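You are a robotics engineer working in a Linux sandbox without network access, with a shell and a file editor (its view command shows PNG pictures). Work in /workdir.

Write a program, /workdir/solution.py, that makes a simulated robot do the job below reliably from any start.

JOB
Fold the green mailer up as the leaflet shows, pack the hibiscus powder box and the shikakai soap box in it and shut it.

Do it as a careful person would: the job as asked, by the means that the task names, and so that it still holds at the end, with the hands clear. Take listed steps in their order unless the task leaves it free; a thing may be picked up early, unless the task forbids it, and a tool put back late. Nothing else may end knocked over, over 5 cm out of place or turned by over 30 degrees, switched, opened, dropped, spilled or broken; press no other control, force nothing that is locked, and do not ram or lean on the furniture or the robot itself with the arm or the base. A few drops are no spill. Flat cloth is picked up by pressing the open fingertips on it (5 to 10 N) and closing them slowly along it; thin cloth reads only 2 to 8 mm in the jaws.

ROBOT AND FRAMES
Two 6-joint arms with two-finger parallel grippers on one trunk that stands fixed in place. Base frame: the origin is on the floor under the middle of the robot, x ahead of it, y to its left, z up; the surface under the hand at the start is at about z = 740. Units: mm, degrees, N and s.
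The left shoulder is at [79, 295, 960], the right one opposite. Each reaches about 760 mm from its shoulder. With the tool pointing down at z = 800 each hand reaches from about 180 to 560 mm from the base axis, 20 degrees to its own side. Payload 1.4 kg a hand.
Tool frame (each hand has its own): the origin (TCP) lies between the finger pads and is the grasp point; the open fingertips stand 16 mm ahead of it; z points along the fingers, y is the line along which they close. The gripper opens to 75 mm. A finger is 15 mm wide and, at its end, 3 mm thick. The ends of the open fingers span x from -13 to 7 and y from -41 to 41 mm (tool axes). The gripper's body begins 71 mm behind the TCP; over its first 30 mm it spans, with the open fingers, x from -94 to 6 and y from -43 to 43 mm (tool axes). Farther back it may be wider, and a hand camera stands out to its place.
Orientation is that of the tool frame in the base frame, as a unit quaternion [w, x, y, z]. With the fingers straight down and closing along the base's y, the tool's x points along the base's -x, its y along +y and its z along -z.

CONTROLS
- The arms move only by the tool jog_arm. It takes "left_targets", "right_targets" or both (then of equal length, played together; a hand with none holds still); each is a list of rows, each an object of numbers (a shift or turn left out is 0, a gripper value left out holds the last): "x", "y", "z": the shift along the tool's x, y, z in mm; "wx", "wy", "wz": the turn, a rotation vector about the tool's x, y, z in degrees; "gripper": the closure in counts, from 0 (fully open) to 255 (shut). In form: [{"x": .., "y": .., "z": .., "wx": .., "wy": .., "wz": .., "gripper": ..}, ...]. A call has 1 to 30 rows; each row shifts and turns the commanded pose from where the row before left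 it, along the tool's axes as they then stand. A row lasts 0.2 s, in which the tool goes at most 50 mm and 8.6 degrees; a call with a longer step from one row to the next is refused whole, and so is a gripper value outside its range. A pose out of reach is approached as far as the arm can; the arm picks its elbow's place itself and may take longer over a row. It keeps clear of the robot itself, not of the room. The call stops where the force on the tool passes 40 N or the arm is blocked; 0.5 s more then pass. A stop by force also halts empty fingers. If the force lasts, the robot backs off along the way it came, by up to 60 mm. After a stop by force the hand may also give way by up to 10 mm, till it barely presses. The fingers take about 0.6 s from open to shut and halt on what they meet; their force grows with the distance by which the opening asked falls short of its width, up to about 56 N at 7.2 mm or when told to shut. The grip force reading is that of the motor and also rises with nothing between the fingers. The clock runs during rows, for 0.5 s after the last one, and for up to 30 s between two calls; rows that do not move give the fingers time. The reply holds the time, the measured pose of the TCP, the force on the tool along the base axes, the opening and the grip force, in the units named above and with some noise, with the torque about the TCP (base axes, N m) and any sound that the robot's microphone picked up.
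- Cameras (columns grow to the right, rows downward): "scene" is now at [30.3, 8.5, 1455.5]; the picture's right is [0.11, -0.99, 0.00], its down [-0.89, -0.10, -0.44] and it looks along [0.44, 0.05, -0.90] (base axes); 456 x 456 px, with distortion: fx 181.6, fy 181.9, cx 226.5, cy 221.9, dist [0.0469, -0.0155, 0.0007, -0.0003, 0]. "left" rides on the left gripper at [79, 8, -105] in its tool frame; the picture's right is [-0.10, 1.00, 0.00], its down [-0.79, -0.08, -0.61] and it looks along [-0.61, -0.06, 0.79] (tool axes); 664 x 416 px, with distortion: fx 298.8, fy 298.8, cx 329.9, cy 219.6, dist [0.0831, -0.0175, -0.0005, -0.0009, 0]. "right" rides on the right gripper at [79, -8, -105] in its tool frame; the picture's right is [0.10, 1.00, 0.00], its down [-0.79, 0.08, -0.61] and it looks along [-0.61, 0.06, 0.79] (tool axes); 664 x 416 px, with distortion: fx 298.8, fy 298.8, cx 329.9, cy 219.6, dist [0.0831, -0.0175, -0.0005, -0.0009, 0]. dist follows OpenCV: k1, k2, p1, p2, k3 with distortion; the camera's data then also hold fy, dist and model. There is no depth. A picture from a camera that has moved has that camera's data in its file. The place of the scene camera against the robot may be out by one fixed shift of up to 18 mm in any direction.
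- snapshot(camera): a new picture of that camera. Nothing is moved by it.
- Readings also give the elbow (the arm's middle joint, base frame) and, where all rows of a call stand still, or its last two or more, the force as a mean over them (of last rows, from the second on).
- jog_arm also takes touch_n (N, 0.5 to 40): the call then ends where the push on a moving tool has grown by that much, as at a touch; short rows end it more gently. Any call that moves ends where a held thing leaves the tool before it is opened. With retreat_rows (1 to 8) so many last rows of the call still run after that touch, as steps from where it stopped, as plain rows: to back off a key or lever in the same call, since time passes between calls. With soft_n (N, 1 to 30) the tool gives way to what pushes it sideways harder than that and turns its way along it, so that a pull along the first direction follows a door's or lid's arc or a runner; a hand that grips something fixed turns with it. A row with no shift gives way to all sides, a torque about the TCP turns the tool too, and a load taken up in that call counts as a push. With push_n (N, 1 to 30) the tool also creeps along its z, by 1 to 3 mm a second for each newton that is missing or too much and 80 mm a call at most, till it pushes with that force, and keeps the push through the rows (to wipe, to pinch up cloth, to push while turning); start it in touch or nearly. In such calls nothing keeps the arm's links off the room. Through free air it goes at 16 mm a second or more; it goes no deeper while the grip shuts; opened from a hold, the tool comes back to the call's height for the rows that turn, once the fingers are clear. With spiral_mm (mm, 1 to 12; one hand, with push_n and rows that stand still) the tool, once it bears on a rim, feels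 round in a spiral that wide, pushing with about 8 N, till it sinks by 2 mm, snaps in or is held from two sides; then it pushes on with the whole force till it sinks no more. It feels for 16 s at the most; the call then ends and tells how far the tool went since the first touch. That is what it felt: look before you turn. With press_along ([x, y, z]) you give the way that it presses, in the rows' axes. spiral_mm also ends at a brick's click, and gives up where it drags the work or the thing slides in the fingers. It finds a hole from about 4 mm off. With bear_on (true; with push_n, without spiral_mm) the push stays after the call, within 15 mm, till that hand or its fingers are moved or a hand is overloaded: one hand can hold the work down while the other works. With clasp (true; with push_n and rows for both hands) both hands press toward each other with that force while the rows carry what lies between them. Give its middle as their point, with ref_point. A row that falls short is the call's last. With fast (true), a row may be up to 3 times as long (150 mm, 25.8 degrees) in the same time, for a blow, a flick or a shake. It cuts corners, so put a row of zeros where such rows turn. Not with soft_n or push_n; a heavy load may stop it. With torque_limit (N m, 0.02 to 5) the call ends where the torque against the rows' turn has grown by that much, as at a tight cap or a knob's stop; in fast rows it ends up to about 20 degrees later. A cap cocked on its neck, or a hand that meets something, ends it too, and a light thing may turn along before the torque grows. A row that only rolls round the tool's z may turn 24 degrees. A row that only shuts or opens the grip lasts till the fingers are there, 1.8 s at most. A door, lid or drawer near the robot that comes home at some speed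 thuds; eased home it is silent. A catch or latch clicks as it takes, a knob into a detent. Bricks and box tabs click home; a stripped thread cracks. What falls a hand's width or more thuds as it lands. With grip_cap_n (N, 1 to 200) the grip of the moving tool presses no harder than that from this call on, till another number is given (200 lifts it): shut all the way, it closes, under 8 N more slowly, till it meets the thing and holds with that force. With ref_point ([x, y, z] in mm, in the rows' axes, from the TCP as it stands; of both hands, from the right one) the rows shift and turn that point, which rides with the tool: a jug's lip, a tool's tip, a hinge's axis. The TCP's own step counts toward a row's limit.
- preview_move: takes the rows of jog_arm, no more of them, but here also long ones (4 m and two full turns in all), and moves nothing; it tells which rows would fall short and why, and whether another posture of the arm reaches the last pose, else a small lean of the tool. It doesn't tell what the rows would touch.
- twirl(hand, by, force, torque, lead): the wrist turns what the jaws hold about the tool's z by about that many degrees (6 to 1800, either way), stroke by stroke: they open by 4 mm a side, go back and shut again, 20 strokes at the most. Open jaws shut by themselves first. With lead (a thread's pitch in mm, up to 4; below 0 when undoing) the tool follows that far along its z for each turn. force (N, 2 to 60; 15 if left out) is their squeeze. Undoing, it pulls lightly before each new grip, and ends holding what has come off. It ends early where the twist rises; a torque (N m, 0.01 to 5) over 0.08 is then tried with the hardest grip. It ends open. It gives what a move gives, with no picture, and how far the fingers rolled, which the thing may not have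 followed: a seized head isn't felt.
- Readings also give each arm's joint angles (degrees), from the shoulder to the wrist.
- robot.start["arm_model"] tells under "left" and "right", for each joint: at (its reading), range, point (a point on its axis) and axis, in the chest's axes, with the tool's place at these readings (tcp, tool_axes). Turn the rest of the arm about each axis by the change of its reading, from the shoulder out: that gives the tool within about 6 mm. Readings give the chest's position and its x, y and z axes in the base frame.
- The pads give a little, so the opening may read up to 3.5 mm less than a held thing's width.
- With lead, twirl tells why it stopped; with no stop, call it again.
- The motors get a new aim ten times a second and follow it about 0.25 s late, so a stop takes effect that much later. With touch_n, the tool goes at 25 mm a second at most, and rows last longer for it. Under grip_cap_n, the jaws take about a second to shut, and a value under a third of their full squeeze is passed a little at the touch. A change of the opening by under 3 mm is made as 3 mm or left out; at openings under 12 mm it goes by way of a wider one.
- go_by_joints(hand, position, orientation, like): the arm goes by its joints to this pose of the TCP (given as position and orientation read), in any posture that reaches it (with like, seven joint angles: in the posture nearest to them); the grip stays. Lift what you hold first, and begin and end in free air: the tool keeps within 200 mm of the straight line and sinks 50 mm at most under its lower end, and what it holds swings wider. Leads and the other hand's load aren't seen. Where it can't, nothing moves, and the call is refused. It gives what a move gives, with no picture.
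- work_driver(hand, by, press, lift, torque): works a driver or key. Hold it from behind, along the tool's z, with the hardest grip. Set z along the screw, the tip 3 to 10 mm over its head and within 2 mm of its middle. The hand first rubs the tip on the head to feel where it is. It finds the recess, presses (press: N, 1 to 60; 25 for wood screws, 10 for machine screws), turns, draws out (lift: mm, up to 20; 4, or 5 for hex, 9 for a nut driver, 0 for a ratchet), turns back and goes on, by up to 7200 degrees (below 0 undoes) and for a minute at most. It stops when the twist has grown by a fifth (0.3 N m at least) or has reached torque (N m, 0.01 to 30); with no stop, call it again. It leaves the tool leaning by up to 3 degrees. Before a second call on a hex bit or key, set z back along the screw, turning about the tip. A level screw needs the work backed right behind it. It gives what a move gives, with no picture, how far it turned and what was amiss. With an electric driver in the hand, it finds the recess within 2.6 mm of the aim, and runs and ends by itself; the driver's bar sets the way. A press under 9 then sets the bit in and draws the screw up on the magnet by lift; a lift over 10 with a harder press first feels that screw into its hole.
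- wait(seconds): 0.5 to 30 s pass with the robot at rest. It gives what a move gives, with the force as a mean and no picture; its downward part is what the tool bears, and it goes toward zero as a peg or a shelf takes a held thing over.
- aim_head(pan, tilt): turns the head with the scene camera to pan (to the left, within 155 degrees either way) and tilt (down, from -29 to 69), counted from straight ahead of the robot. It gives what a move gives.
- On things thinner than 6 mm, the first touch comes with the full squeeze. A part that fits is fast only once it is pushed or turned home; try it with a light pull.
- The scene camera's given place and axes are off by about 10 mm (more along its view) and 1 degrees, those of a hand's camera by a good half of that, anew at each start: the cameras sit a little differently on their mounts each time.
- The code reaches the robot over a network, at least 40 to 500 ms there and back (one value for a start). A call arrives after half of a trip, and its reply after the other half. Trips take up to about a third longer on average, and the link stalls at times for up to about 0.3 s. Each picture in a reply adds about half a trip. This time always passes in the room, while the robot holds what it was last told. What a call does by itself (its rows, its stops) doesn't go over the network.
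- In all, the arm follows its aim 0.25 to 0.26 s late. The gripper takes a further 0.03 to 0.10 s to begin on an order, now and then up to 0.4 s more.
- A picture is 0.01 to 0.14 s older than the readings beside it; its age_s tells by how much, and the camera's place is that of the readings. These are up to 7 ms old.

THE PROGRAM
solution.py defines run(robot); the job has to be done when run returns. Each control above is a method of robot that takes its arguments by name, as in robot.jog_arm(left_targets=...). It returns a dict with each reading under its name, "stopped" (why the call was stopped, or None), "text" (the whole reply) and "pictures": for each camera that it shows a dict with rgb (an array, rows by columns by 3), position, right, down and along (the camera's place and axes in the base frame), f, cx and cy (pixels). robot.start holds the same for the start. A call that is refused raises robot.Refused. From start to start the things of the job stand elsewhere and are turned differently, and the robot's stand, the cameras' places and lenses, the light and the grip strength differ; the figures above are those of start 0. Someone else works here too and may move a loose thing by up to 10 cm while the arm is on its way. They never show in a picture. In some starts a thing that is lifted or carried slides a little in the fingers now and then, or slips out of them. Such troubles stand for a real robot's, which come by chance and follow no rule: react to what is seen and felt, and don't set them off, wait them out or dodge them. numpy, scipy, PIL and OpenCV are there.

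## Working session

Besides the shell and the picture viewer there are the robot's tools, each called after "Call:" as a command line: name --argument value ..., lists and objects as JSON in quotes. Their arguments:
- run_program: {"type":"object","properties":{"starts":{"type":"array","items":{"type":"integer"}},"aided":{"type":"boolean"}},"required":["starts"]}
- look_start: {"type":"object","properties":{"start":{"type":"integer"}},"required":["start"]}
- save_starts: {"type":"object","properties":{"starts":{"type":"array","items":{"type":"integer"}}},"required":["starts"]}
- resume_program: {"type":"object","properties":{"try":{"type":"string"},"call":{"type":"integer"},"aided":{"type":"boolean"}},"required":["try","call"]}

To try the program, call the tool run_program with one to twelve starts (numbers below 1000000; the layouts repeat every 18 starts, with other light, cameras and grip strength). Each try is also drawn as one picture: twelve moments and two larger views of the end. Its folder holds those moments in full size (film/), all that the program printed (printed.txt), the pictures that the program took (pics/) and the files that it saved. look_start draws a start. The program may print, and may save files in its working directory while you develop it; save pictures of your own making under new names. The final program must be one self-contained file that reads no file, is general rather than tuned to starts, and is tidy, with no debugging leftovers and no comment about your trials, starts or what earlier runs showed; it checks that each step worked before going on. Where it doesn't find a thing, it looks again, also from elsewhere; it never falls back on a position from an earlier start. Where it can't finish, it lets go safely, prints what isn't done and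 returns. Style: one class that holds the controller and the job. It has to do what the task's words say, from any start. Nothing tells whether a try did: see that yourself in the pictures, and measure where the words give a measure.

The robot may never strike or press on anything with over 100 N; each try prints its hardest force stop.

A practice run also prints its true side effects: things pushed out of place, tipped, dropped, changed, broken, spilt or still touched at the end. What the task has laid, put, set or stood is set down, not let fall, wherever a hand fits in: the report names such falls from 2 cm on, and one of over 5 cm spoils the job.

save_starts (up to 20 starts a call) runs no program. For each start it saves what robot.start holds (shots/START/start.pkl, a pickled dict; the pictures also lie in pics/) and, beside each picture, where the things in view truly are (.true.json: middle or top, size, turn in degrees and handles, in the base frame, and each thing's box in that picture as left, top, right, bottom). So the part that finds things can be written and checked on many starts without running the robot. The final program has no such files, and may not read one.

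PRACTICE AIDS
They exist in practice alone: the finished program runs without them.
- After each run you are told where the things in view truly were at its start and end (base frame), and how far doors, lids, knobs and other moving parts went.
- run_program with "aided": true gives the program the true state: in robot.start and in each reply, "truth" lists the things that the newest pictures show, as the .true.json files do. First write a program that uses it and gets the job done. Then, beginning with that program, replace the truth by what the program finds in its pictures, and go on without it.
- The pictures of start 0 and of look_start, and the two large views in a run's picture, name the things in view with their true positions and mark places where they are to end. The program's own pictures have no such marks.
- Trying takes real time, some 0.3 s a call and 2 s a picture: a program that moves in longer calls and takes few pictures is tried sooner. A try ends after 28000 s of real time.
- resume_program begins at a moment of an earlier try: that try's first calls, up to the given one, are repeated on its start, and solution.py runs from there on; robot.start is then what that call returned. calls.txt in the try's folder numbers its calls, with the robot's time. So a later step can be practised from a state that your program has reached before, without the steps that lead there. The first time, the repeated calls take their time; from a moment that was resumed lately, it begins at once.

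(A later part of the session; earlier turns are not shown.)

```bash
cd /workdir; cat src/e_placing.py
```

```text
    # ------------------------------------------------------------------- where to work from

    def rehearse(self, variant, angles=None):
        """The moments that an action would pass, thinned out, and the folds that it would leave."""
        state = dict(vars(self))
        self.goal, self.jaws, self.holding, self.clicked = dict(self.goal), dict(self.jaws), set(), set()
        self.flip, self.worker, self.angles, self.script = *variant[:2], angles or self.angles, []
        try:
            variant.action()
            moments, angles = self.script, self.angles
        finally:
            vars(self).update(state)
        script, last = [], {}
        for moment in moments:
            before = last.get(moment.hand)
            if (before is None or before.tcp is None or moment.tcp is None or norm(moment.tcp - before.tcp) > 15
                    or abs(moment.tool - before.tool).max() > 0.1 or norm(moment.force - before.force) > 5):
                script.append(moment)
                last[moment.hand] = moment
        return script, angles

    def card_leeway(self, angles, poses):
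        """How far the mailer stays from what stands about and from tipping off the table."""
        if poses.size > 6000:
            return np.concatenate([self.card_leeway(angles, part) for part in np.array_split(poses, 2)])
        points = placed(card_samples(angles), poses)
        gap = np.min([on_map(self.room.things, points), cuboid_gap(points, TRUNK[:1]),
                      norm(points[..., :2]) - PEDESTAL], (0, -1))
        weight = placed(face_points(angles).mean(0)[None], poses)[..., 0, :]
        return np.minimum(gap + 5, on_map(self.room.support, weight) - 50) / 2

    def leeway(self, script, poses, rigid=ARM_BALLS):
        """What a script has to spare with the mailer at each pose; rigid balls must miss the card."""
        moves = [moment for moment in script if moment.tcp is not None]
        (yaw, centre), alive = on_table(poses), np.arange(len(poses))
        for moment in moves[::5] + moves[2::5]:
            alive = alive[inverse(moment.hand, centre[alive] + yaw[alive] @ moment.tcp,
                                  yaw[alive] @ moment.tool)[1] > HOPELESS]
        spare, arms = np.full(len(poses), HOPELESS), {}
        spare[alive] = AMPLE
        for moment in script:
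            if moment.tcp is None:
                arms.pop(moment.hand, None)
                continue
            q, margin, command = self.postures(moment, poses[alive])
            turn, origin = yaw[alive], centre[alive]
            chain = forward(moment.hand, q)._replace(tcp=origin + turn @ moment.tcp, tool=turn @ moment.tool)
            balls = arms[moment.hand] = arm_balls(chain, moment.opening)
            own, card = (balls[:, :rigid] - origin[:, None]) @ turn, panel_cuboids(panel_frames(moment.angles))
            gaps = [self.room_gap(balls, RADII) - 5, (cuboid_gap(balls, TRUNK) - RADII).min(1) - 3,
                    (np.minimum(cuboid_gap(own, card), own[..., 2]) - RADII[:rigid]).min(1) + 4]
            if len(arms) == 2:
                gaps += [arm_gap(arms[hand], arms[OTHER[hand]]) - 8 for hand in SIDE]
            else:
                gaps.append((cuboid_gap(balls, RESTING_HAND[OTHER[moment.hand]]) - RADII).min(1) - 12)
            if moment.place[2] < 13 or moment.force[2] < -8:
                gaps.append(on_map(self.room.support, origin + turn @ moment.place) - 10)
            least = np.min([spare[alive], margin, joint_margin(command) + 5, *np.array(gaps) / 2], 0)
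            spare[alive], keep = np.maximum(least, HOPELESS), least > HOPELESS
            alive, arms = alive[keep], {hand: balls[keep] for hand, balls in arms.items()}
        return spare

    def discomfort(self, script, poses):
        """The cost of doing a script with the mailer at each pose."""
        spare = self.leeway(script, poses.reshape(-1, 3)).reshape(poses.shape[:-1])
        alive = spare > HOPELESS
        for moment in [moment for moment in script if moment.tcp is not None][::12]:
            spare[alive] = np.minimum(spare[alive], self.card_leeway(moment.angles, poses[alive]))
        return np.where(spare > HOPELESS, 40 * (AMPLE - spare) + 60 * np.maximum(3 - spare, 0), 1e4)

    def tolls(self, staying):
        """The cost of taking the mailer one step through each of POSES; staying names boxes that are not to move."""
        toll = 4 + 15 * np.maximum(6 - self.card_leeway(self.angles, POSES), 0) + 30 * nearness(POSES, self.snags)
        card, (yaw, centre) = depth_inside(discs(card_samples(self.angles), 20)), on_table(POSES)
        for name in set(self.boxes) - self.packed:
            corners = (box_corners(name, self.boxes[name]) - centre[..., None, :]) @ yaw
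            toll += (120 if name in staying else 6) * (on_map(card, corners).max(-1) > -5)
        toll[[0, -1]] = toll[:, [0, -1]] = 1e3
        return toll

    def course(self, cost, toll):
        """The cost still to come from each of POSES, and the cheapest chain of poses from here.

        As the mailer is not placed exactly, it ends where the poses round about are cheap too.
        """
        steps = np.mgrid[-1:2, -1:2, -1:2].transpose(1, 2, 3, 0)
        about = uniform_filter(np.minimum(cost, 1000), 3, mode='wrap')
        to_come = cost = cost + 0.3 * (about - about.min())
        for _ in range(70):
            to_come = np.minimum(cost, grey_erosion(to_come, structure=-3 * norm(steps), mode='wrap') + toll)
        cell = np.int32(np.round((self.pose - POSES[0, 0, 0]) / POSE_STEP))
        cells = [np.r_[np.clip(cell[:2], 1, np.array(cost.shape[:2]) - 2), cell[2]]]
        while len(cells) < 80:
            here, around = tuple(cells[-1] % cost.shape), cells[-1] + steps.reshape(-1, 3)
            if to_come[here] >= cost[here]:
                break
            cells.append(around[np.argmin(to_come[tuple((around % cost.shape).T)] + 3 * norm(steps).ravel())])
        return to_come, np.array([self.pose, *POSES[0, 0, 0] + np.array(cells)[1:] * POSE_STEP])

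    def zone(self, script, pose, path=()):
        """Map of the distance into where the card or the hands' low parts pass at a box's height."""
        points = [placed(card_samples(self.angles), step) for step in path]
        moves = [moment for moment in script if moment.tcp is not None]
        points += [placed(card_samples(moment.angles), pose) for moment in moves[::12]]
        radii = [np.full(len(part), 14) for part in points]
        for moment in moves:
            points.append(self.balls(moment.hand, self.postures(moment, pose)[0], moment.opening))
            radii.append(RADII + 8)
        points, radii = np.concatenate(points), np.concatenate(radii)
        low = points[:, 2] - radii < TABLE + 28
        swept = np.uint8(discs(points[low], radii[low]))
        return depth_inside(cv2.morphologyEx(swept, cv2.MORPH_CLOSE, np.ones((9, 9))) > 0)

    def crowding(self, script, poses, discomfort):
        """The cost of boxes lying where a script needs room, with the mailer at each pose."""
        sample = poses.reshape(-1, 3)[np.argmin(discomfort)]
        zone, cost = self.zone(script, sample), 0
        for name in set(self.boxes) - self.packed:
            turn = sample[2] - poses[..., 2]
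            seen = turned(spin(Z, turn), self.boxes[name] - poses * [1, 1, 0])
            seen += sample * [1, 1, 0] + turn[..., None] * Z
            cost += (500 if name in self.stuck else 50) * np.clip(intrusion(zone, name, seen) / 25 + 0.4, 0, 1)
        return cost

    def foresee(self, stages):
        """Notes where the stages will probably need room, so that boxes are put out of their way."""
        angles, pose, poses = self.angles, self.pose, POSES[::2, ::2, ::2].reshape(-1, 3)
        for stage in stages:
            scripts, ends = zip(*(self.rehearse(variant, angles) for variant in stage.variants))
            cost = np.array([self.discomfort(script, poses) for script in scripts]) + 0.3 * pose_gap(poses, pose)
            variant, best = np.unravel_index(np.argmin(cost), cost.shape)
            angles, pose = ends[variant], poses[best]
            self.later_zones[stage.title] = self.zone(scripts[variant], pose)

    def prepare(self, stage):
        """Moves the mailer, and boxes that are in the way, till a stage can be done; says how."""
        self.spot_boxes(self.view('scene'))
        for name in sorted(set(BOXES) - self.packed - set(self.boxes)):
            self.locate_box(name)
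        scripts = [self.rehearse(variant)[0] for variant in stage.variants]
        fields, movable, self.stuck = None, self.angles['lid'] < 45, set()

        def discomforts(poses):
            return [self.discomfort(script, poses) + 120 * nearness(poses, self.failed_at) for script in scripts]

        def costs(poses, discomforts):
            return [discomfort + self.crowding(script, poses, discomfort)
                    + (self.blocking(variant.box, [variant.worker], poses) if variant.box else 0)
                    for script, variant, discomfort in zip(scripts, stage.variants, discomforts)]

        for attempt in range(20):
            here = np.ravel(costs(self.pose[None], discomforts(self.pose[None])))
            slack, path = 160 + 15 * attempt, [self.pose]
            if movable and min(here) > slack:
                fields, toll = fields or discomforts(POSES), self.tolls(self.stuck)
                there = costs(POSES, fields)
                to_come, path = self.course(np.min(there, 0), toll)
            if len(path) == 1 or min(here) < at_poses(to_come, path[:1])[0] + slack:
                self.require(min(here) < 1e4, 'there is no room to work')
                if not self.clear_boxes(self.zone(scripts[np.argmin(here)], self.pose)):
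                    return stage.variants[np.argmin(here)]
                continue
            best = np.argmin([at_poses(field, path[-1:])[0] for field in there])
            if self.clear_boxes(self.zone(scripts[best], path[-1], path)):
                continue
            if self.angles['front'] > 60 and self.carry(path):
                self.look()
            else:
                movable = self.drag(to_come, toll)
        raise Setback('the mailer could not be brought into place')

    # ------------------------------------------------------------------------ moving the mailer

    def front_grip(self, x, tool, height, angle=89, force=0, opening=None):
        """Fingers on either face of the standing front wall."""
        return Way(on_card('front', {'front': angle}, x, -56.5 - height + CARD / 2), spin(X, 90 - angle) @ tool,
                   -force * Z, opening=opening)

    def take_front(self, hand, x, tool):
        grip = partial(self.front_grip, x, tool, angle=self.angles['front'])
        self.approach(hand, grip(110, opening=32), grip(76))
        self.move(hand, grip(36), step=10)
        self.pinch(hand, self.front_grip(x, tool, 36)._replace(folds={'front': 89}))

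    def let_go(self, hand):
        way = self.goal[hand]._replace(force=0 * Z, folds={})
        self.move(hand, way, way, way._replace(opening=30), way, way, way._replace(place=way.place + 78 * Z), step=20)

    def carry(self, path):
        """Slides the mailer along as much of a path as one grip on its front wall allows."""
        self.flip, options = 1, []
        for hand in SIDE:
            for toward, lean, x in product((0, 180), (0, 20, 38, -20), (28, -28)):
                tool = leaning(lean, toward)
                reach, hold = ([self.moment(hand, self.front_grip(x, tool, height))] for height in (110, 36))
                spare = np.minimum.accumulate(np.minimum(self.leeway(reach, path, BULKY_BALLS),
                                                         self.leeway(hold, path, BULKY_BALLS)))
                steps = np.sum(spare > 2)
                merit = (steps > 1) * (steps + 0.2 * spare[steps - 1] - 0.01 * abs(lean) + self.whim())
                options.append((merit, steps, hand, x, tool))
        _, steps, hand, x, tool = max(options, key=lambda option: option[0])
        if steps < 2:
            return False
        self.rest(OTHER[hand])
        self.take_front(hand, x, tool)
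        way, rows = self.front_grip(x, tool, 38), []
        for self.pose in np.r_[path[:1], (path[:steps - 2] + path[1:steps - 1] + path[2:steps]) / 3, [path[steps - 1]]]:
            rows += self.rows_to(hand, rows[-1] if rows else self.aim[hand], way, 14, 3.5)
        self.play(hand, rows)
        self.check_card(hand)
        self.let_go(hand)
        return True

    def plan_drag(self, to_come, toll):
        """The fingertip's pulls on the flat card, best first, each judged with the best one after it."""
        pulls = np.concatenate([length * np.stack(cos_sin(np.arange(0, 360, 22.5)), 1)
                                for length in (20, 45, 80, 130, 200)])
        folded = norm(np.array([on_card(list(PANELS)[panel_at(grab)], self.angles, *grab) for grab in GRABS])
                      - np.c_[GRABS, 0 * GRABS[:, 0]]) > 8
        grabs, pulls = np.repeat(GRABS[~folded], len(pulls), 0), np.tile(pulls, (np.sum(~folded), 1))

        def pulled(poses):
            ends, start = dragged(poses, grabs, pulls)
            tips = np.array([start, start + pulls])
            reach = np.min([norm(tips - base[:2]).max(0) for base in ARM_BASE.values()], 0)
            able = (reach < 540) & np.all((tips[..., 0] > 250) & (on_map(self.room.support, tips) > 25), 0)
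            fare = (at_poses(toll, ends) + at_poses(toll, (poses + ends) / 2)) * norm(pulls) / 80
            return ends, np.where(able, 12 + fare, np.inf)

        ends, fare = pulled(self.pose[None])
        able = np.nonzero(np.isfinite(fare))[0]
        further, second_fare = pulled(ends[able, None])
        stopping, going_on = at_poses(to_come, ends[able]), (at_poses(to_come, further) + second_fare).min(1)
        order = able[np.argsort(fare[able] + np.minimum(stopping, going_on) + 0.3 * stopping)]
        return zip(grabs[order], pulls[order], ends[order])

    def finger_pull(self, start, pull, height, swerves=(0,)):
        """A hand and its lean for drawing a fingertip from start (base frame), and the ways of it."""
        self.flip, options = 1, []
        for hand, lean, swerve, roll in product(SIDE, (0, 18, 36, 55), swerves, (0, 70, -70)):
            tool = leaning(lean, heading(start + pull / 2 - ARM_BASE[hand][:2]) + swerve) @ spin(Z, roll)
            ways = [Way(*self.from_base(np.r_[start + share * pull, TABLE + height + up], tool), opening=0)
                    for share, up in ((0, 55), (0, 0), (0.25, 0), (0.5, 0), (0.75, 0), (1, 0), (1, 55))]
            spare = self.leeway([self.moment(hand, way) for way in ways], self.pose[None], BULKY_BALLS)[0]
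            merit = spare - 0.06 * lean - 0.01 * (abs(roll) + abs(swerve))
            if merit > 1 - min(len(self.failed_at), 3):
                options.append((merit + self.whim(), hand, ways))
        return max(options, key=lambda option: option[0])[1:] if options else None

    def pull(self, hand, ways, force):
        hover, start, *_, end, _ = ways
        self.approach(hand, hover, start._replace(place=start.place + 9 * Z))
        self.move(hand, start._replace(place=start.place - 6 * Z), start._replace(force=-force * Z), step=10)
        self.move(hand, end._replace(force=force * (0.55 * unit(end.place - start.place) - Z)), step=14)
        self.lift_off(hand, 55)
        self.rest(*SIDE)

    def drag(self, to_come, toll):
        """Draws the flat mailer some way with a fingertip, and says whether that can be done."""
        for grab, pull, end in islice(self.plan_drag(to_come, toll), 40):
            plan = self.finger_pull(placed(np.r_[grab, 0][None], self.pose)[0, :2], pull, CARD / 2)
            if plan:
                if not self.clear_boxes(self.zone([], end, np.linspace(self.pose, end, 8))):
                    self.pull(*plan, 6)
                    start, self.pose = self.pose, (self.pose + 3 * end) / 4
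                    self.glance()
                    if pose_gap(self.pose, start) < 0.2 * pose_gap(end, start):
                        self.snags.append((start + end) / 2)
                return True
        return False

    # ------------------------------------------------------------------------- moving the boxes

    def box_way(self, pose, lean, height, opening=None):
        """Fingers across a box at a pose of the base frame."""
        return Way(*self.from_base(np.r_[pose[:2], TABLE + height], leaning(lean, pose[2])), point=PAD_CENTRE,
                   opening=opening)

    def box_postures(self, hand, poses, lean):
        """Joint readings, and their margins, on a box at each pose and above it."""
        tools = leaning(lean, poses[:, 2])
        return [readings_for(hand, self.errors[hand], on_table(poses)[1] + height * Z - tools @ PAD_CENTRE, tools)
                for height in (11, 75)]

    def box_leeway(self, hand, name, poses, lean, without=()):
        """What the hand has to spare on a box at each pose; with without=None, only within its reach."""
        spare = np.full(len(poses), AMPLE)
        for q, margin in self.box_postures(hand, poses, lean):
            spare = np.minimum(spare, margin)
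            if without is not None:
                spare = np.minimum(spare, self.clearance(hand, q, FULL_OPENING, (name, 'table', *without)) / 2 + 3)
        return spare

    def box_grips(self, name, hands, leans, without=()):
        """The ways to take a box, best first: hand, lean and the box's pose as that grip has it."""
        poses = self.boxes[name] + [[0, 0, 0], [0, 0, 180]]
        grips = [(spare - 0.05 * abs(lean) + self.whim(), hand, lean, pose) for hand, lean in product(hands, leans)
                 for spare, pose in zip(self.box_leeway(hand, name, poses, lean, without), poses)
                 if spare > 2.5 - min(len(self.failed_at), 3)]
        return [grip[1:] for grip in sorted(grips, key=lambda grip: -grip[0])]

    def blocking(self, name, packers, poses):
        """The cost of the mailer's standing, at each pose, between the arms and a box.

        A box that no packer can take as it lies costs more, as it has to be moved first.
        """
        direct = self.box_grips(name, packers, [PACKING_LEAN], ['mailer'])
        place = self.boxes[name][:2]
        grips = direct or self.box_grips(name, SIDE, BOX_LEANS, ['mailer'])[:2] or [
            (hand, PACKING_LEAN, np.r_[place, heading(place - ARM_BASE[hand][:2])]) for hand in SIDE]
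        (yaw, centre), card, gaps = on_table(poses), panel_cuboids(panel_frames(self.angles)), []
        for hand, lean, pose in grips:
            q = np.concatenate([q for q, _ in self.box_postures(hand, pose[None], lean)])
            balls = self.balls(hand, q, FULL_OPENING)[:, :BULKY_BALLS:2].reshape(-1, 3)
            gap = cuboid_gap((balls - centre[..., None, :]) @ yaw, card) - np.tile(RADII[:BULKY_BALLS:2], 2)
            gaps.append(gap.min(-1))
        return 12 * np.maximum(45 - np.max(gaps, 0), 0) + (0 if direct else 200)

    def slide_aside(self, cost):
        """Takes the mailer to where a cost is lower, round the boxes, and says whether it did."""
        if self.angles['front'] < 60 or not self.carry(self.course(cost, self.tolls(BOXES))[1]):
            return False
        self.look()
        return True

    def has_box(self, hand, name):
        return abs(self.reading[hand + '_opening'] - BOXES[name][1] + 1) < 6

    def pick(self, hand, name, pose, lean):
        """Takes a box after a last look at it; gives the pose that it had."""
        self.approach(hand, self.box_way(pose, lean, 80, FULL_OPENING))
        found = find_box(self.view(hand), name, self.on_the_table)
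        if found and found[1] < 2.5:
            change = found[0] - pose
            change[2] = wrap(2 * change[2]) / 2
            self.boxes[name], pose = found[0], pose + change
            self.require(norm(change) < 20, f'the {name} was moved')
        else:
            self.spot_boxes(self.view('scene'))
            self.require(norm(self.boxes[name][:2] - pose[:2]) < 15, f'the {name} was moved')
        at = partial(self.box_way, pose, lean)
        self.move(hand, at(36))
        self.settle(hand)
        self.move(hand, at(11), step=10)
        self.settle(hand, 5, 2)
        self.require(self.reached(hand)[2] < 18, f'the fingers came down on the {name}')
        self.grip(hand, 0, rows=7, cap=18)
        self.require(self.has_box(hand, name), f'the {name} is not in the jaws')
        tool = leaning(lean, pose[2])
        self.load[hand] = (box_corners(name, pose) - on_table(pose)[1] - 11 * Z) @ tool + PAD_CENTRE
        del self.boxes[name]
        self.move(hand, at(60), step=15)
        return pose

    def set_down(self, hand, name, at, *slide):
        """Lowers a box from 35 mm and lets go; at gives the way for a height, slide what comes between."""
        self.move(hand, at(35), step=12)
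        self.settle(hand, 1.5, 2)
        self.require(self.has_box(hand, name), f'the {name} slipped out')
        self.move(hand, at(8), *slide, step=6)
        self.move(hand, self.goal[hand]._replace(force=0 * Z, opening=BOXES[name][1] + 7),
                  *[self.goal[hand]._replace(force=0 * Z)] * 2, at(14), at(65), step=15)
        self.load[hand] = None

    def put(self, hand, name, pose, lean):
        at = partial(self.box_way, pose, lean)
        self.fly(hand, at(60))
        self.set_down(hand, name, at)
        self.boxes[name] = pose

    def transfer(self, name, grip, deliver):
        """Picks a box and delivers it; if that fails with the box in hand, it is put back."""
        self.flip, (hand, lean, pose) = 1, grip
        pose = self.pick(hand, name, pose, lean)
        try:
            deliver()
        except Setback:
            if self.load[hand] is not None and self.has_box(hand, name):
                self.put(hand, name, pose, lean)
            raise
        self.rest(hand)

    def parking_places(self, name, zone):
        """Poses for a box outside a zone, and the cost of each."""
        spots = MAP_POINTS[::4, ::4].reshape(-1, 3)
        card = depth_inside(discs(self.card_points(), 14))
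        free = (on_map(self.room.support, spots) > 55) & (on_map(self.room.things, spots) > 65) & (
            on_map(card, spots) < -65)
        for other in set(self.boxes) - self.packed - {name}:
            free &= norm(spots[:, :2] - self.boxes[other][:2]) > 115
        poses = np.array([(x, y, yaw) for x, y, _ in spots[free] for yaw in range(-180, 180, 20)])
        cost = 20 * np.maximum(intrusion(zone, name, poses) + 20, 0) + 0.05 * norm(poses[:, :2] - self.boxes[name][:2])
        for later in self.later_zones.values():
            cost += np.clip(intrusion(later, name, poses) + 45, 0, 40)
        return poses, cost

    def packing_cost(self, name, poses, packers, without):
        """How hard it would be to take a box for packing from each pose."""
        spare = np.max([self.box_leeway(hand, name, poses + [0, 0, turn], PACKING_LEAN, without)
                        for hand in packers or SIDE for turn in (0, 180)], 0)
        return (40 if packers else 6) * np.clip(10 - spare, 0, 14)

    def park(self, name, zone, packers=()):
        """Puts a box out of a zone, where it can be taken for packing (by one of the packers).

        It counts as stuck if no place is much farther out of the zone.
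        """
        self.locate_box(name)
        self.rest(*SIDE)
        poses, cost = self.parking_places(name, zone)
        rough_cost, options = cost + self.packing_cost(name, poses, packers, None), []
        for hand, lean, pose in self.box_grips(name, SIDE, BOX_LEANS)[:5]:
            order = np.argsort(rough_cost + 10 * (AMPLE - self.box_leeway(hand, name, poses, lean, None)))
            best = np.r_[order[:100], order[100:800:7]]
            spare = self.box_leeway(hand, name, poses[best], lean)
            total = cost[best] + 15 * (AMPLE - spare) + self.packing_cost(name, poses[best], packers,
                                                                          () if packers else ('mailer',))
            total[spare < 7 - len(self.failed_at)] = np.inf
            options.append((total.min() + 10 * len(options), (hand, lean, pose), poses[best[np.argmin(total)]]))
        total, grip, target = min(options, key=lambda option: option[0], default=(np.inf, None, None))
        if np.isfinite(total):
            if packers or intrusion(zone, name, target) < intrusion(zone, name, self.boxes[name]) - 12:
                return self.transfer(name, grip, partial(self.put, grip[0], name, target, grip[1]))
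        elif packers or not options:
            blocked = self.blocking(name, (), self.pose) > 300
            if blocked and self.slide_aside(self.blocking(name, (), POSES)) or self.draw_box(name):
                return
        self.require(not packers, f'the {name} cannot be reached')
        self.stuck.add(name)

    def draw_box(self, name):
        """Draws a box that cannot be gripped to where it can, with a fingertip on its top; says whether it did."""
        start = self.boxes[name]
        pulls = np.concatenate([length * np.stack([*cos_sin(np.arange(0, 360, 15)), np.zeros(24)], 1)
                                for length in (30, 60, 90, 130)])
        ends, passed = start + pulls, start + pulls * np.array([0.5, 1])[:, None, None]
        others = [box_corners(other, pose) for other, pose in self.boxes.items() if other not in {name, *self.packed}]
        taken = discs(np.concatenate([self.card_points(), *others]), 22)
        in_the_way = np.maximum(depth_inside(taken), -self.room.things)
        room = np.minimum(on_map(self.room.support, ends) - 45, -intrusion(in_the_way, name, passed).max(0))
        spare = np.max([self.box_leeway(hand, name, ends + [0, 0, turn], lean)
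                        for hand, lean, turn in product(SIDE, BOX_LEANS, (0, 180))], 0)
        merit = np.minimum(spare, 10) + np.minimum(room, 0) - 0.02 * norm(pulls)
        for end in ends[np.argsort(-merit)[:12]]:
            plan = self.finger_pull(start[:2], (end - start)[:2], BOXES[name][2] - 1, (0, 30, -30))
            if plan:
                self.pull(*plan, 5)
                self.boxes[name] = end
                if self.mailer_moved():
                    self.glance()
                    self.look()
                return True
        return False

    def clear_boxes(self, zone):
        """Parks a box that lies in a zone, or notes that it is stuck; says whether there was one."""
        for name in sorted(set(self.boxes) - self.packed - self.stuck):
            if intrusion(zone, name, self.boxes[name]) > -4:
                self.park(name, zone)
                return True
        return False
```

```bash
cd /workdir; cat > /tmp/mont.py <<'E'
import sys,glob,cv2,numpy as np
d=sys.argv[1]; out=sys.argv[2]; ims=[]
for n in sys.argv[3:]:
    f=glob.glob(f'{d}/pics/{n}_*.png')[0]
    im=cv2.imread(f); h,w=im.shape[:2]
    s=min(498/w,312/h); im=cv2.resize(im,None,fx=s,fy=s)
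    c=np.zeros((312,498,3),np.uint8); c[:im.shape[0],:im.shape[1]]=im
    cv2.putText(c,f.split('/')[-1],(5,18),0,0.6,(0,255,255),2); ims.append(c)
while len(ims)%3: ims.append(0*ims[0])
cv2.imwrite(out,np.vstack([np.hstack(ims[i:i+3]) for i in range(0,len(ims),3)]))
E
python3 /tmp/mont.py runs/112_start1025 /tmp/m.png 729 731 736 745 747 749 751 753 755
```

```text
(no output)
```

View /tmp/m.png

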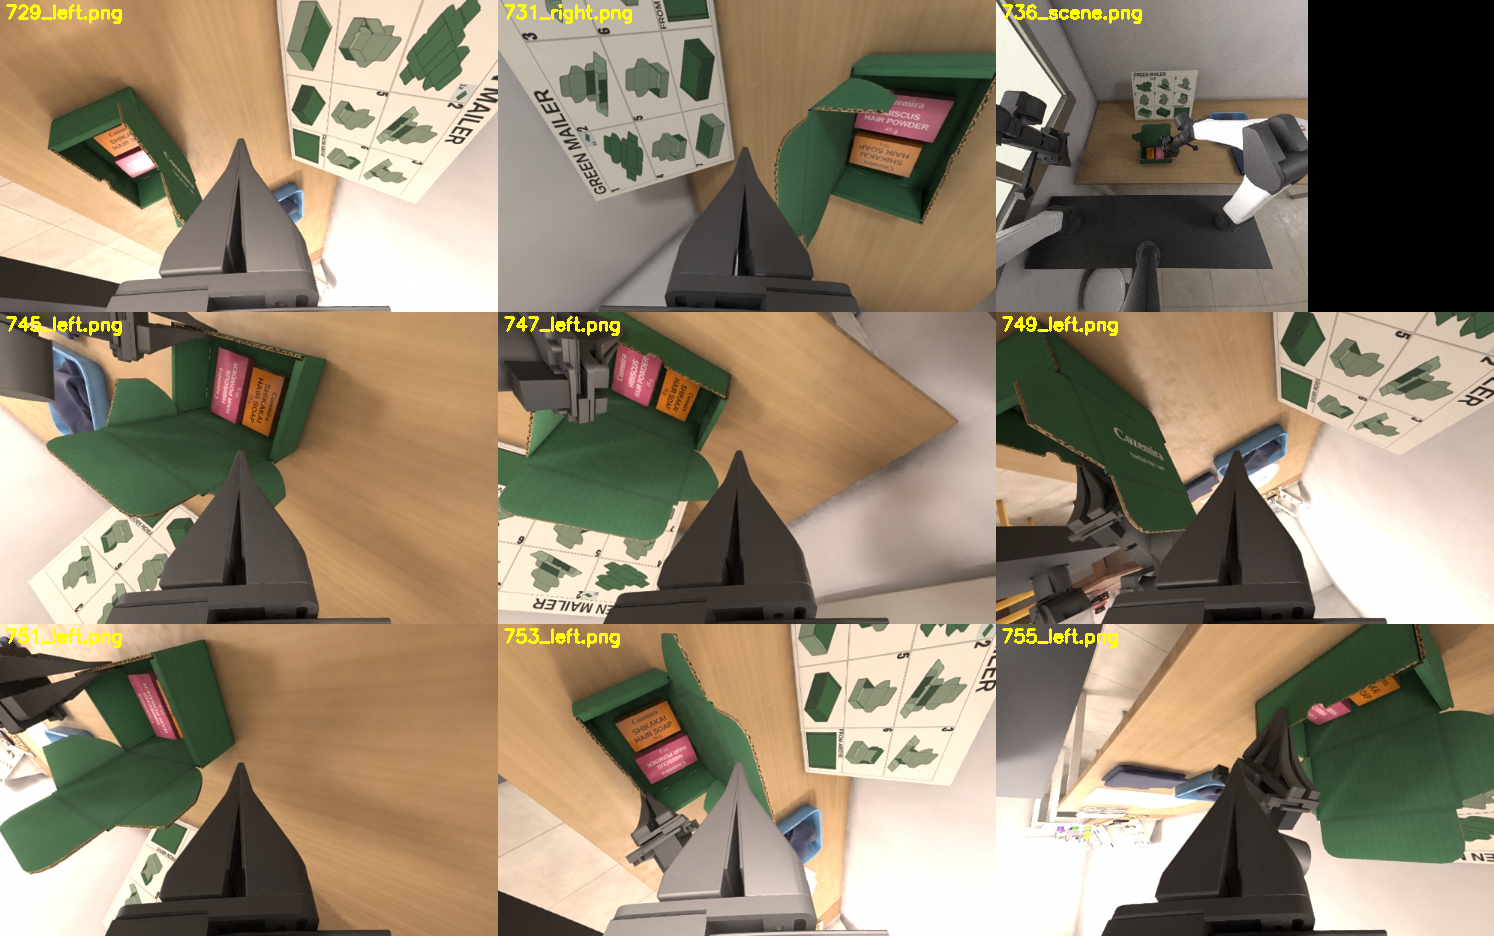

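```bash
cd /workdir; cat src/b_vision.py
```

```text
# ----------------------------------------------------------------------------------- vision

# A picture without distortion. red and yellow are log(R/G) and log(G/B) less those of the table's
# wood, which makes them independent of light (its log) and colour cast; hidden marks the robot's parts.
View = namedtuple('View', 'axes place focal centre wood red yellow light hidden')
Edges = namedtuple('Edges', 'panel point normal pixel expected')
Fit = namedtuple('Fit', 'share pose angles views edges')
USUAL_WOOD, GREEN, GREEN_BELOW = np.array([0.22, 0.33]), np.array([-0.62, -0.01]), -0.42
BOXES = {'hibiscus powder box': np.array([90, 52, 19.0]), 'shikakai soap box': np.array([78, 48, 19.0])}


def tints(image):
    return np.log(image[..., :2] / image[..., 1:])


def guess_wood(picture):
    """The wood's colour under a picture's cast: the one that goes with most wood and card in it."""
    colours = tints(cv2.resize(picture['rgb'], (100, 100), interpolation=cv2.INTER_AREA) + 4.0).reshape(-1, 2)
    guesses = USUAL_WOOD + 0.04 * np.array(list(product(range(-10, 11), repeat=2)))
    wood, card = ((cdist(guesses + tint, colours, 'chebyshev') < 0.06).sum(1) for tint in (0, GREEN))
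    return guesses[np.argmax(np.minimum(wood, 500) * card)]


def make_view(picture, axes, place, arms, wood):
    """arms: the ball centres of each arm; wood: its colour, unless the card in sight tells better."""
    focal, centre = np.array([picture['f'], picture['fy']]), np.array([picture['cx'], picture['cy']])
    matrix = np.array([[focal[0], 0, centre[0]], [0, focal[1], centre[1]], [0, 0, 1]])
    height, width = picture['rgb'].shape[:2]
    maps = cv2.initUndistortRectifyMap(matrix, np.array(picture['dist'], float), None, matrix,
                                       (width, height), cv2.CV_32FC1)
    image = cv2.remap(picture['rgb'], *maps, cv2.INTER_CUBIC, borderMode=cv2.BORDER_REPLICATE)
    image = cv2.GaussianBlur(image.astype(np.float32), (0, 0), 0.6) + 4
    colour = tints(image)
    card = cv2.erode(np.uint8(np.all(abs(colour - wood - GREEN) < 0.2, -1)), np.ones((5, 5))) > 0
    if card.sum() > 1000:
        wood = np.median(colour[card], 0) - GREEN
    hidden = np.uint8((maps[0] < 1) | (maps[0] > width - 2) | (maps[1] < 1) | (maps[1] > height - 2))
    view = View(axes, place, focal, centre, wood, *cv2.split(colour - np.float32(wood)), np.log(image.sum(-1)), hidden)
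    for balls in arms:
        draw_arm(view, balls)
    return view


def draw_arm(view, balls):
    """Marks what an arm hides: its parts are the hulls of runs of its balls."""
    depth = (balls - view.place) @ view.axes[:, 2]
    ring = np.stack(cos_sin(np.arange(0, 360, 30)), -1)
    radii = view.focal[0] * (RADII + 3) / np.maximum(depth, 1)
    rims = project(view, balls)[:, None] + ring * radii[:, None, None]
    for first, last in ((0, 6), (6, 10), (10, 16), (16, 19), (19, 23), (24, 37), (37, 50)):
        ahead = rims[first:last][depth[first:last] > RADII[first:last] + 15]
        if len(ahead):
            cv2.fillConvexPoly(view.hidden, cv2.convexHull(np.int32(ahead.reshape(-1, 2))), 1)


def project(view, points):
    local = (points - view.place) @ view.axes
    return local[..., :2] / np.maximum(local[..., 2:], 1) * view.focal + view.centre


def sight_lines(view, pixels):
    flat = (pixels - view.centre) / view.focal
    return np.concatenate([flat, np.ones_like(flat[..., :1])], -1) @ view.axes.T


def at_pixels(image, pixels, outside):
    """The nearest pixels' values."""
    u, v = np.moveaxis(np.round(pixels).astype(int), -1, 0)
    inside = (u >= 0) & (u < image.shape[1]) & (v >= 0) & (v < image.shape[0])
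    return np.where(inside, image[v * inside, u * inside], outside)


def is_green(view):
    return (view.red < GREEN_BELOW) & (view.yellow > -0.2)


def is_wood(view):
    return (abs(view.red) < 0.08) & (abs(view.yellow) < 0.11)


def card_score(view):
    return (1.0 * is_green(view) - 0.7 * is_wood(view)) * (view.hidden == 0)


def over_wood(view):
    """red and yellow less what is left of them on the bare table in this very picture."""
    bare = (abs(view.red) < 0.15) & (abs(view.yellow) < 0.15)
    return [tint - (np.median(tint[bare]) if bare.sum() > 500 else 0) for tint in (view.red, view.yellow)]


def first_panel(origin, directions, frames):
    """Number of the first panel that each line of sight meets, or -1."""
    nearest, number = np.full(directions.shape[:-1], np.inf), np.full(directions.shape[:-1], -1)
    for index, (rotation, shift) in enumerate(frames.values()):
        start, along = (origin - shift) @ rotation, directions @ rotation
        reach = (np.sign(start[2]) * CARD / 2 - start[2]) / (along[..., 2] + 1e-9)
        hit = (reach > 0) & (reach < nearest) & (panel_at(start + reach[..., None] * along) == index)
        nearest, number = np.where(hit, reach, nearest), np.where(hit, index, number)
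    return number


def search_pose(views, pose, angles, reach, turn):
    """The pose near a guess at which the mailer's silhouette covers most green and least wood."""
    points = face_points(angles)
    scores = [card_score(view) for view in views]
    for step in (20, 7, 2.5):
        shifts = np.arange(-(reach // step), reach // step + 1) * step
        turns = np.arange(-(turn * 2.5 // step), turn * 2.5 // step + 1) * step / 2.5
        poses = pose + np.stack(np.meshgrid(shifts, shifts, turns), -1).reshape(-1, 3)
        total = np.zeros(len(poses))
        for view, score in zip(views, scores):
            scale = view.focal[0] / norm(view.place - on_table(pose)[1])
            score = cv2.GaussianBlur(score, (0, 0), max(0.3 * step * scale, 0.5))
            for part in np.array_split(np.arange(len(poses)), len(poses) // 2000 + 1):
                pixels = project(view, placed(points, poses[part]))
                tiles = np.clip((pixels - pixels[:, :1]) // (20 * scale) + 32, 0, 63).astype(int) @ [1, 64]
                tiles += 64 * 64 * np.arange(len(part))[:, None]
                total[part] += (at_pixels(score, pixels, 0) / np.bincount(tiles.ravel())[tiles]).sum(1)
        pose, reach, turn = poses[np.argmax(total)], 1.3 * step, 0.52 * step
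    return pose


def find_edges(view, frames, reach, chosen=slice(None)):
    """Looks for the mailer's edges within reach (pixels) of where the frames put them.

    Against the room an edge is a step from green; against more card only a cut edge shows, as a
    brown line. Gives those found, and how many were expected.
    """
    panel, place, outward = EDGE_PANEL[chosen], EDGE_PLACE[chosen], EDGE_NORMAL[chosen]
    rotations, origins = stacked(frames, panel)
    middle, outward, face = turned(rotations, place) + origins, turned(rotations, outward), rotations[..., 2]
    facing = ((view.place - middle) * face).sum(-1)
    rim = middle + face * np.sign(facing)[:, None] * CARD / 2
    pixel = project(view, rim)
    normal = unit(project(view, rim + np.cross(outward, face)) - pixel) @ [[0, -1], [1, 0]]
    normal *= np.sign(((project(view, rim + outward) - pixel) * normal).sum(-1))[:, None]
    cut_width = ((project(view, 2 * middle - rim) - pixel) * normal).sum(-1)
    probes = pixel + normal * np.array([-2.5 + 0 * facing, np.maximum(cut_width, 0) + 3])[..., None]
    inside, outside = first_panel(view.place, sight_lines(view, probes), frames)
    line = (outside >= 0) & EDGE_CUT[chosen] & (cut_width > 0.7)
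    usable = ((inside == panel) & ((outside < 0) | line) & ((rim - view.place) @ view.axes[:, 2] > 60)
              & (at_pixels(view.hidden, probes, 1).sum(0) == 0))
    panel, place, pixel, normal, line, cut_width, facing = (
        a[usable] for a in (panel, place, pixel, normal, line, cut_width, facing))
    pixel = pixel + normal * (line * cut_width / 2)[:, None]
    offsets = np.arange(-reach - 4, reach + 4.1, 0.5)
    path = pixel[:, None] + normal[:, None] * offsets[:, None]
    red = map_coordinates(view.red, [path[..., 1], path[..., 0]], order=1, mode='nearest')
    before, here, after = red[:, 2:-14], red[:, 8:-8], red[:, 14:-2]
    step = (np.minimum(after, -0.1) - before) * (before < GREEN_BELOW - 0.06) * (after > GREEN_BELOW + 0.06)
    ridge = (here - np.maximum(red[:, :-16], red[:, 16:])) * (red[:, :-16] < GREEN_BELOW)
    sharp = red[:, 10:-6] - red[:, 6:-10]
    strength = np.where(line[:, None], ridge, np.where(step > 0.2, sharp, 0))
    best = np.argmax(strength * (1 - 0.4 * abs(offsets[8:-8]) / reach), 1)
    rows = np.arange(len(best))
    window = red[rows[:, None], best[:, None] + np.arange(4, 13)]
    low, high = window.min(1, keepdims=True), window.max(1, keepdims=True)
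    level = (window - low) / (high - low + 1e-6)
    fine = np.where(line, (level**2 @ np.arange(-2, 2.1, 0.5)) / ((level**2).sum(1) + 1e-6),
                    0.5 * (4.5 - level.sum(1)))
    found = pixel + normal * (offsets[best + 8] + fine)[:, None]
    seen = (strength[rows, best] > 0.09) & (at_pixels(view.hidden, found + 3 * normal, 1) == 0)
    point = place + Z * (~line * np.sign(facing) * CARD / 2)[:, None]
    return Edges(panel[seen], point[seen], normal[seen], found[seen], len(seen))


def edge_errors(view, frames, edges):
    rotations, origins = stacked(frames, edges.panel)
    return ((project(view, turned(rotations, edges.point) + origins) - edges.pixel) * edges.normal).sum(-1)


def nudged(view, error):
    """The view with its camera shifted and turned a little."""
    return view._replace(place=view.place + error[:3], axes=from_vector(error[3:]) @ view.axes)


def search_turn(view, pose):
    """The view with its camera turned so that the flat blank covers most green and least wood."""
    rays, turn = placed(face_points({}), pose) - view.place, np.zeros(3)
    for step, count in ((3, 3), (1, 2)):
        turns = turn + step * np.array(list(product(range(-count, count + 1), repeat=3)))
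        pixels = project(view, view.place + rays @ from_vector(turns))
        score = cv2.GaussianBlur(card_score(view), (0, 0), 1.5 * step)
        turn = turns[np.argmax(at_pixels(score, pixels, 0) @ norm(rays)**-2)]
    return nudged(view, np.r_[0, 0, 0, turn])


def carried_by(name):
    """A panel and all that hang on it."""
    names = [name]
    for other in FOLDS:
        if PANELS[other].parent in names:
            names.append(other)
    return names


def covered_green(view, frames):
    """The area (square mm) of green that the mailer covers in a view, less that of anything else."""
    mask = np.zeros(view.red.shape, np.uint8)
    for name, (rotation, origin) in frames.items():
        outline = PANELS[name].outline @ rotation[:, :2].T + origin
        if np.all((outline - view.place) @ view.axes[:, 2] > 20):
            cv2.fillPoly(mask, [np.int32(project(view, outline) * 8)], 1, shift=3)
    red = view.red[::3, ::3][(mask > view.hidden)[::3, ::3]]
    pixel = 3 * norm(frames['base'][1] - view.place) / view.focal[0]
    return (np.sum(red < GREEN_BELOW) - np.sum(red > GREEN_BELOW + 0.1)) * pixel**2


def scan_folds(views, pose, angles, names, candidates):
    """The angles of a chain of folds that explain the pictures best; they are kept unless clearly beaten."""
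    chosen = np.isin(EDGE_PANEL, [list(PANELS).index(name) for name in carried_by(names[0])])
    candidates = np.r_[[[angles[name] for name in names]], candidates]
    scores = -0.08 * norm(candidates - candidates[0])
    scores[0] += 4
    for i, candidate in enumerate(candidates):
        frames = placed_frames(pose, {**angles, **dict(zip(names, candidate))})
        for view in views:
            edges = find_edges(view, frames, 3, chosen)
            support = np.exp(-np.square(edge_errors(view, frames, edges) / 2.5)).sum()
            scores[i] += support - 0.3 * edges.expected + covered_green(view, frames) / 120
    return {**angles, **dict(zip(names, candidates[np.argmax(scores)]))}


def fit_mailer(views, doubts, pose, angles, spreads, reaches=(9, 5, 3, 2)):
    """Fits pose and folds to the edges in several views.

    doubts: how far each camera may be off (mm, degrees); spreads: how far each free fold may be.
    The fit's share is the part of the expected edges that was found.
    """
    free = list(spreads)
    scale = np.r_[15, 15, 6, list(spreads.values()), np.repeat(doubts, 3)]
    first_view = 3 + len(free)

    def state(x):
        x = x * scale
        folds = {**angles, **{name: angles[name] + change for name, change in zip(free, x[3:])}}
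        return pose + x[:3], folds, [nudged(v, e) for v, e in zip(views, x[first_view:].reshape(-1, 6))]

    def errors(x):
        where, folds, cameras = state(x)
        frames = placed_frames(where, folds)
        return np.concatenate([edge_errors(v, frames, e) for v, e in zip(cameras, edges)])

    x = np.zeros(len(scale))
    for reach in reaches:
        where, folds, cameras = state(x)
        edges = [find_edges(view, placed_frames(where, folds), reach) for view in cameras]
        error = errors(x)
        slope = np.stack([(errors(x + 0.02 * e) - error) / 0.02 for e in np.eye(len(x))], -1)
        change = np.zeros(len(x))
        for tolerance in np.geomspace(reach, max(0.7, reach / 4), 5):
            weight = 0.7 / (1 + np.square((error + slope @ change) / tolerance))**2
            weight /= max(1, tolerance**2)
            change = -np.linalg.solve(slope.T @ (slope * weight[:, None]) + np.eye(len(x)),
                                      slope.T @ (weight * error) + x)
        x = x + change
    where, folds, cameras = state(x)
    frames = placed_frames(where, folds)
    close = [abs(edge_errors(view, frames, e)) < 1.5 for view, e in zip(cameras, edges)]
    edges = [Edges(*(a[keep] for a in e[:4]), e.expected) for e, keep in zip(edges, close)]
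    share = sum(len(e.panel) for e in edges) / (sum(e.expected for e in edges) + 10)
    return Fit(share, where, folds, cameras, edges)


FINGER_END = np.array([5.5, 38.6, 16.0])


def find_fingertips(view, hand):
    """The open fingertips that a hand's camera sees against the green card: (tool point, pixel)."""
    camera, tips = view._replace(axes=CAMERA_AXES[hand], place=CAMERA_PLACE[hand]), []
    for side in (1, -1):
        end, root = project(camera, np.array([FINGER_END, [-8, 43, -30]]) * [1, side, 1])
        corner = np.int32(end) - [70, 45]
        red = cv2.resize(view.red[corner[1]:corner[1] + 150, corner[0]:corner[0] + 140], None, fx=4, fy=4)
        u, v = np.clip(np.int32(root - corner) * 4, 25, [534, 574])
        grey = np.median(red[v - 24:v + 25, u - 24:u + 25])
        finger = np.uint8((red > (grey - 0.64) / 2) & (red < grey / 2))
        finger = cv2.morphologyEx(finger, cv2.MORPH_OPEN, cv2.getStructuringElement(cv2.MORPH_ELLIPSE, (15, 15)))
        labels = cv2.connectedComponents(finger)[1]
        cells = np.argwhere(labels == labels[v, u])[:, ::-1]
        along = unit(end - root)
        height = cells @ along
        top = cells[height > height.max() - 8].mean(0)
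        top += along * (height.max() - top @ along)
        around = np.int32(top + 28 * np.array([along @ spin(Z, a)[:2, :2] for a in range(-90, 91, 15)]))
        if (labels[v, u] and 110 < np.sum(height > height.max() - 60) / 16 < 260
                and np.all(at_pixels(red, around, 0) < GREEN_BELOW - 0.08)):
            tips.append((FINGER_END * [1, side, 1], (top - 1.5) / 4 + corner))
    return tips


def box_corners(name, pose):
    yaw, centre = on_table(pose)
    signs = np.array([(x, y, z) for x in (-0.5, 0.5) for y in (-0.5, 0.5) for z in (0, 1)])
    return (signs * BOXES[name]) @ yaw.T + centre


def find_box(view, name, allowed):
    """A box's pose from the hull of its colour, and the hull's misfit in mm; None if not in sight.

    allowed tells of points on the table whether the box can be there.
    """
    red, yellow = over_wood(view)
    mask = (red > 0.13) & (yellow < -0.3 if name.startswith('hibiscus') else yellow > -0.08)
    mask = cv2.morphologyEx(np.uint8(mask), cv2.MORPH_CLOSE, np.ones((3, 3)))
    mask = cv2.morphologyEx(mask, cv2.MORPH_OPEN, np.ones((2, 2)) if view.focal[0] < 250 else np.ones((3, 3)))
    directions = np.stack(cos_sin(np.arange(0, 360, 6)))
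    fits = []
    for contour in cv2.findContours(mask, cv2.RETR_EXTERNAL, cv2.CHAIN_APPROX_NONE)[0]:
        pixels = contour[:, 0].astype(float)
        ray = sight_lines(view, pixels.mean(0))
        depth = (TABLE + 10 - view.place[2]) / min(ray[2], -0.05)
        middle, size = view.place + depth * ray, depth / view.focal[0]
        inside = cv2.fillConvexPoly(np.zeros_like(mask), cv2.convexHull(contour), 1) > 0
        if not (1800 < inside.sum() * size**2 < 17000 and np.percentile(red[inside], 70) > 0.19 and allowed(middle)):
            continue
        extent = (pixels @ directions).max(0)

        def misfit(x):
            return ((project(view, box_corners(name, x[:3])) @ directions).max(0) + x[3] - extent) * size

        fit = min((least_squares(misfit, np.r_[middle[:2], yaw, 0], loss='soft_l1', max_nfev=15,
                                 bounds=([-np.inf] * 3 + [-1.5], [np.inf] * 3 + [0.7]))
                   for yaw in (0, 60, 120)), key=lambda result: result.cost)
        fits.append((np.sqrt(np.mean(fit.fun**2)), *fit.x[:3]))
    return (np.array(min(fits)[1:]), min(fits)[0]) if fits else None


def solve_arm_errors(errors, pose, sightings, fingertips):
    """Both arms' errors and the flat blank's pose, from its edges and the fingertips in pictures.

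    sightings: (hand, joint readings, view, edges); fingertips: (hand, view, tool point, pixel).
    Also gives each sighting's median misfit in pixels.
    """
    gravity = [gravity_torques(hand, q) for hand, q, _, _ in sightings]

    def state(x):
        return pose + x[:3] * [20, 20, 3], {hand: ERROR_MEAN + ERROR_SPREAD * part
                                            for hand, part in zip(SIDE, x[3:].reshape(2, -1))}

    def edge_misfits(x):
        where, arms = state(x)
        frames, misfits = placed_frames(where, {}), []
        for (hand, q, view, edges), torques in zip(sightings, gravity):
            axes, place = camera_pose(hand, arms[hand], q, torques)
            misfits.append(edge_errors(view._replace(axes=axes, place=place), frames, edges))
        return misfits

    def misfits(x):
        mounts = {hand: camera_mount(hand, arm) for hand, arm in state(x)[1].items()}
        tips = [2 * (project(view._replace(axes=mounts[hand][0], place=mounts[hand][1]), point) - pixel)
                for hand, view, point, pixel in fingertips]
        return np.concatenate([x] + tips + [e * np.sqrt(12 / len(e)) for e in edge_misfits(x)])

    start = np.concatenate([np.zeros(3)] + [(errors[hand] - ERROR_MEAN) / ERROR_SPREAD for hand in SIDE])
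    x = least_squares(misfits, start, loss='soft_l1', f_scale=2, max_nfev=15).x
    return *state(x), [np.median(abs(e)) for e in edge_misfits(x)]


# ------------------------------------------------------------------------------------- room

CELL, MAP_CORNER = 5.0, np.array([-200.0, -900.0])
MAP_POINTS = np.dstack([np.mgrid[-200:1100:CELL, -900:700:CELL].transpose(1, 2, 0), np.full((260, 320), TABLE)])
# Maps of distances: to whatever stands on the table, to the room's bounds, in from the table's edge.
Room = namedtuple('Room', 'things bounds support')


def on_map(field, points):
    cells = np.clip(np.round((points[..., :2] - MAP_CORNER) / CELL), 0, np.array(field.shape) - 1)
    return field[cells[..., 0].astype(int), cells[..., 1].astype(int)]


def depth_inside(mask):
    """Distance of each cell from the mask's border; negative outside."""
    return CELL * (distance_transform_edt(mask) - distance_transform_edt(~mask))


def hull_of(mask):
    corners = cv2.convexHull(np.int32(np.argwhere(mask)[:, ::-1]))
    return cv2.fillConvexPoly(np.zeros(mask.shape, np.uint8), corners, 1) > 0


def discs(points, radii):
    """A mask on the map with a disc round each point."""
    mask = np.zeros(MAP_POINTS.shape[:2], np.uint8)
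    for cell, radius in zip((points[:, :2] - MAP_CORNER) / CELL, np.broadcast_to(radii, len(points))):
        cv2.circle(mask, (round(cell[1]), round(cell[0])), round(radius / CELL), 1, -1)
    return mask > 0


def map_room(scene, close_views, mailer, boxes):
    """Free is the table's top round the mailer where it shows bare, and the air from there to the robot.

    The floor may have the table's hue, so its edge is taken where the brightness steps.
    """
    def bare(view, farthest):
        colour = is_wood(view) | is_green(view) | (view.red > 0.075)
        near = (norm(MAP_POINTS - view.place) < farthest) & ((MAP_POINTS - view.place) @ view.axes[:, 2] > 50)
        return near & at_pixels(colour & (view.hidden == 0), project(view, MAP_POINTS), False)

    def patch(mask, cuts=False):
        mask = (cv2.morphologyEx(np.uint8(mask), cv2.MORPH_CLOSE, np.ones((3, 3))) > cuts) | known
        labels = cv2.connectedComponents(cv2.morphologyEx(mask, cv2.MORPH_OPEN, np.ones((9, 9))))[1]
        return cv2.morphologyEx(np.uint8(labels == on_map(labels, mailer)), cv2.MORPH_CLOSE, np.ones((9, 9))) > 0

    known = np.uint8(discs(np.array([mailer, *boxes]), 45))
    seen = bare(scene, 2000)
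    rims = cv2.morphologyEx(cv2.medianBlur(scene.light, 3), cv2.MORPH_GRADIENT, np.ones((3, 3))) > 0.14
    rims &= cv2.dilate(np.uint8(is_green(scene) | (scene.red > 0.2)), np.ones((9, 9))) == 0
    top = hull_of(patch(seen, at_pixels(rims, project(scene, MAP_POINTS), False))
                  | (depth_inside(hull_of(patch(seen))) > 35))
    free = patch(np.any([seen] + [bare(view, 2 * (view.place[2] - TABLE)) for view in close_views], 0))
    robot = np.all(abs(MAP_POINTS[..., :2]) <= TRUNK_OUTLINE, -1)
    bounds = hull_of(top | free | robot)
    before = hull_of(top | robot) & ~top
    open_air = cv2.morphologyEx(np.uint8(free | before), cv2.MORPH_CLOSE, np.ones((7, 7))) > 0
    return Room(depth_inside(open_air), depth_inside(bounds), depth_inside(top))
```

```bash
cd /workdir; cat runs/112_start1025/pics/745_left.json | head -c 900; echo; cat dev/b.sh; cat dev/off.py | head -70; cat dev/main.py
```

```text
{"position": [344.9, 154.5, 1032.8], "right": [-0.08, 0.7954, -0.6008], "down": [0.8277, 0.3888, 0.4045], "along": [0.5554, -0.4649, -0.6895], "f": 298.8, "cx": 329.9, "cy": 219.6, "fy": 298.8, "dist": [0.0831, -0.0175, -0.0005, -0.0009, 0], "model": "radial", "age_s": 0.044}
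# sh dev/b.sh [main file]: development build
cd /workdir; cat src/[a-f]_*.py dev/devwrap.py dev/${1:-main}.py > solution.py; python3 -c "import ast;ast.parse(open('solution.py').read())"
"""offline job object from a saved state"""
import glob,pickle,time,sys
exec(''.join(open(f).read() for f in sorted(glob.glob('/workdir/src/[a-f]_*.py'))))
np.set_printoptions(precision=1,suppress=True,linewidth=220)
class Fake:
    class Refused(Exception): pass
    def __init__(s):
        s.start={'text':'','stopped':None}
        for h in SIDE:
            c=forward(h,REST); s.start.update({h+'_position':c.tcp,h+'_orientation':np.roll(Rotation.from_matrix(c.tool).as_quat(),1),h+'_opening':0,h+'_gripper_force':0})
def job(path):
    j=MailerJob(Fake()); d=pickle.load(open(path,'rb')); j.__dict__.update({k:d[k] for k in('errors','pose','angles','boxes','packed','scene_camera')}); j.room=Room(*d['room']); return j
def explain(j,script,pose,rigid=ARM_BALLS,thr=8):
    poses=np.array([pose],float); yaw,centre=on_table(poses); resting={h:j.balls(h,REST[None],0) for h in SIDE}; arms=dict(resting); worst={}
    for i,m in enumerate(script):
        if m.tcp is None: arms[m.hand]=resting[m.hand]; continue
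        q,margin,cmd=j.postures(m,poses); chain=forward(m.hand,q)._replace(tcp=centre+yaw@m.tcp,tool=yaw@m.tool); balls=arms[m.hand]=arm_balls(chain,m.opening)
        own=(balls[:,:rigid]-centre[:,None])@yaw; card=panel_cuboids(panel_frames(m.angles))
        apart=norm(balls[:,:BULKY_BALLS,None]-arms[OTHER[m.hand]][:,None,:BULKY_BALLS])-RADII[:BULKY_BALLS]-RADII[:BULKY_BALLS,None]
        jn=np.minimum(q-LIMITS[:,0],LIMITS[:,1]-q)[0].argmin()+1
        v={f'joint{jn}':margin[0],'cmd':joint_margin(cmd)[0]+5,'room':j.room_gap(balls,RADII)[0],'trunk':(cuboid_gap(balls,TRUNK)-RADII).min(),'card':(cuboid_gap(own,card)-RADII[:rigid]).min(),'table':(own[...,2]-RADII[:rigid]).min(),'arms':min(apart[:,:ARM_BALLS].min(),apart[...,:ARM_BALLS].min()),'cardlee':j.card_leeway(m.angles,poses)[0]}
        if m.place[2]<6: v['support']=on_map(j.room.support,centre+yaw@m.place)[0]
        for k,a in v.items():
            if a<worst.get(k,(thr*(1 if k[0]=='j' or k in('cmd','cardlee') else 3),))[0]: worst[k]=(round(a),i,m.hand[0],m.place.round().astype(int).tolist())
    return worst
def run(robot):
    main(robot)
```

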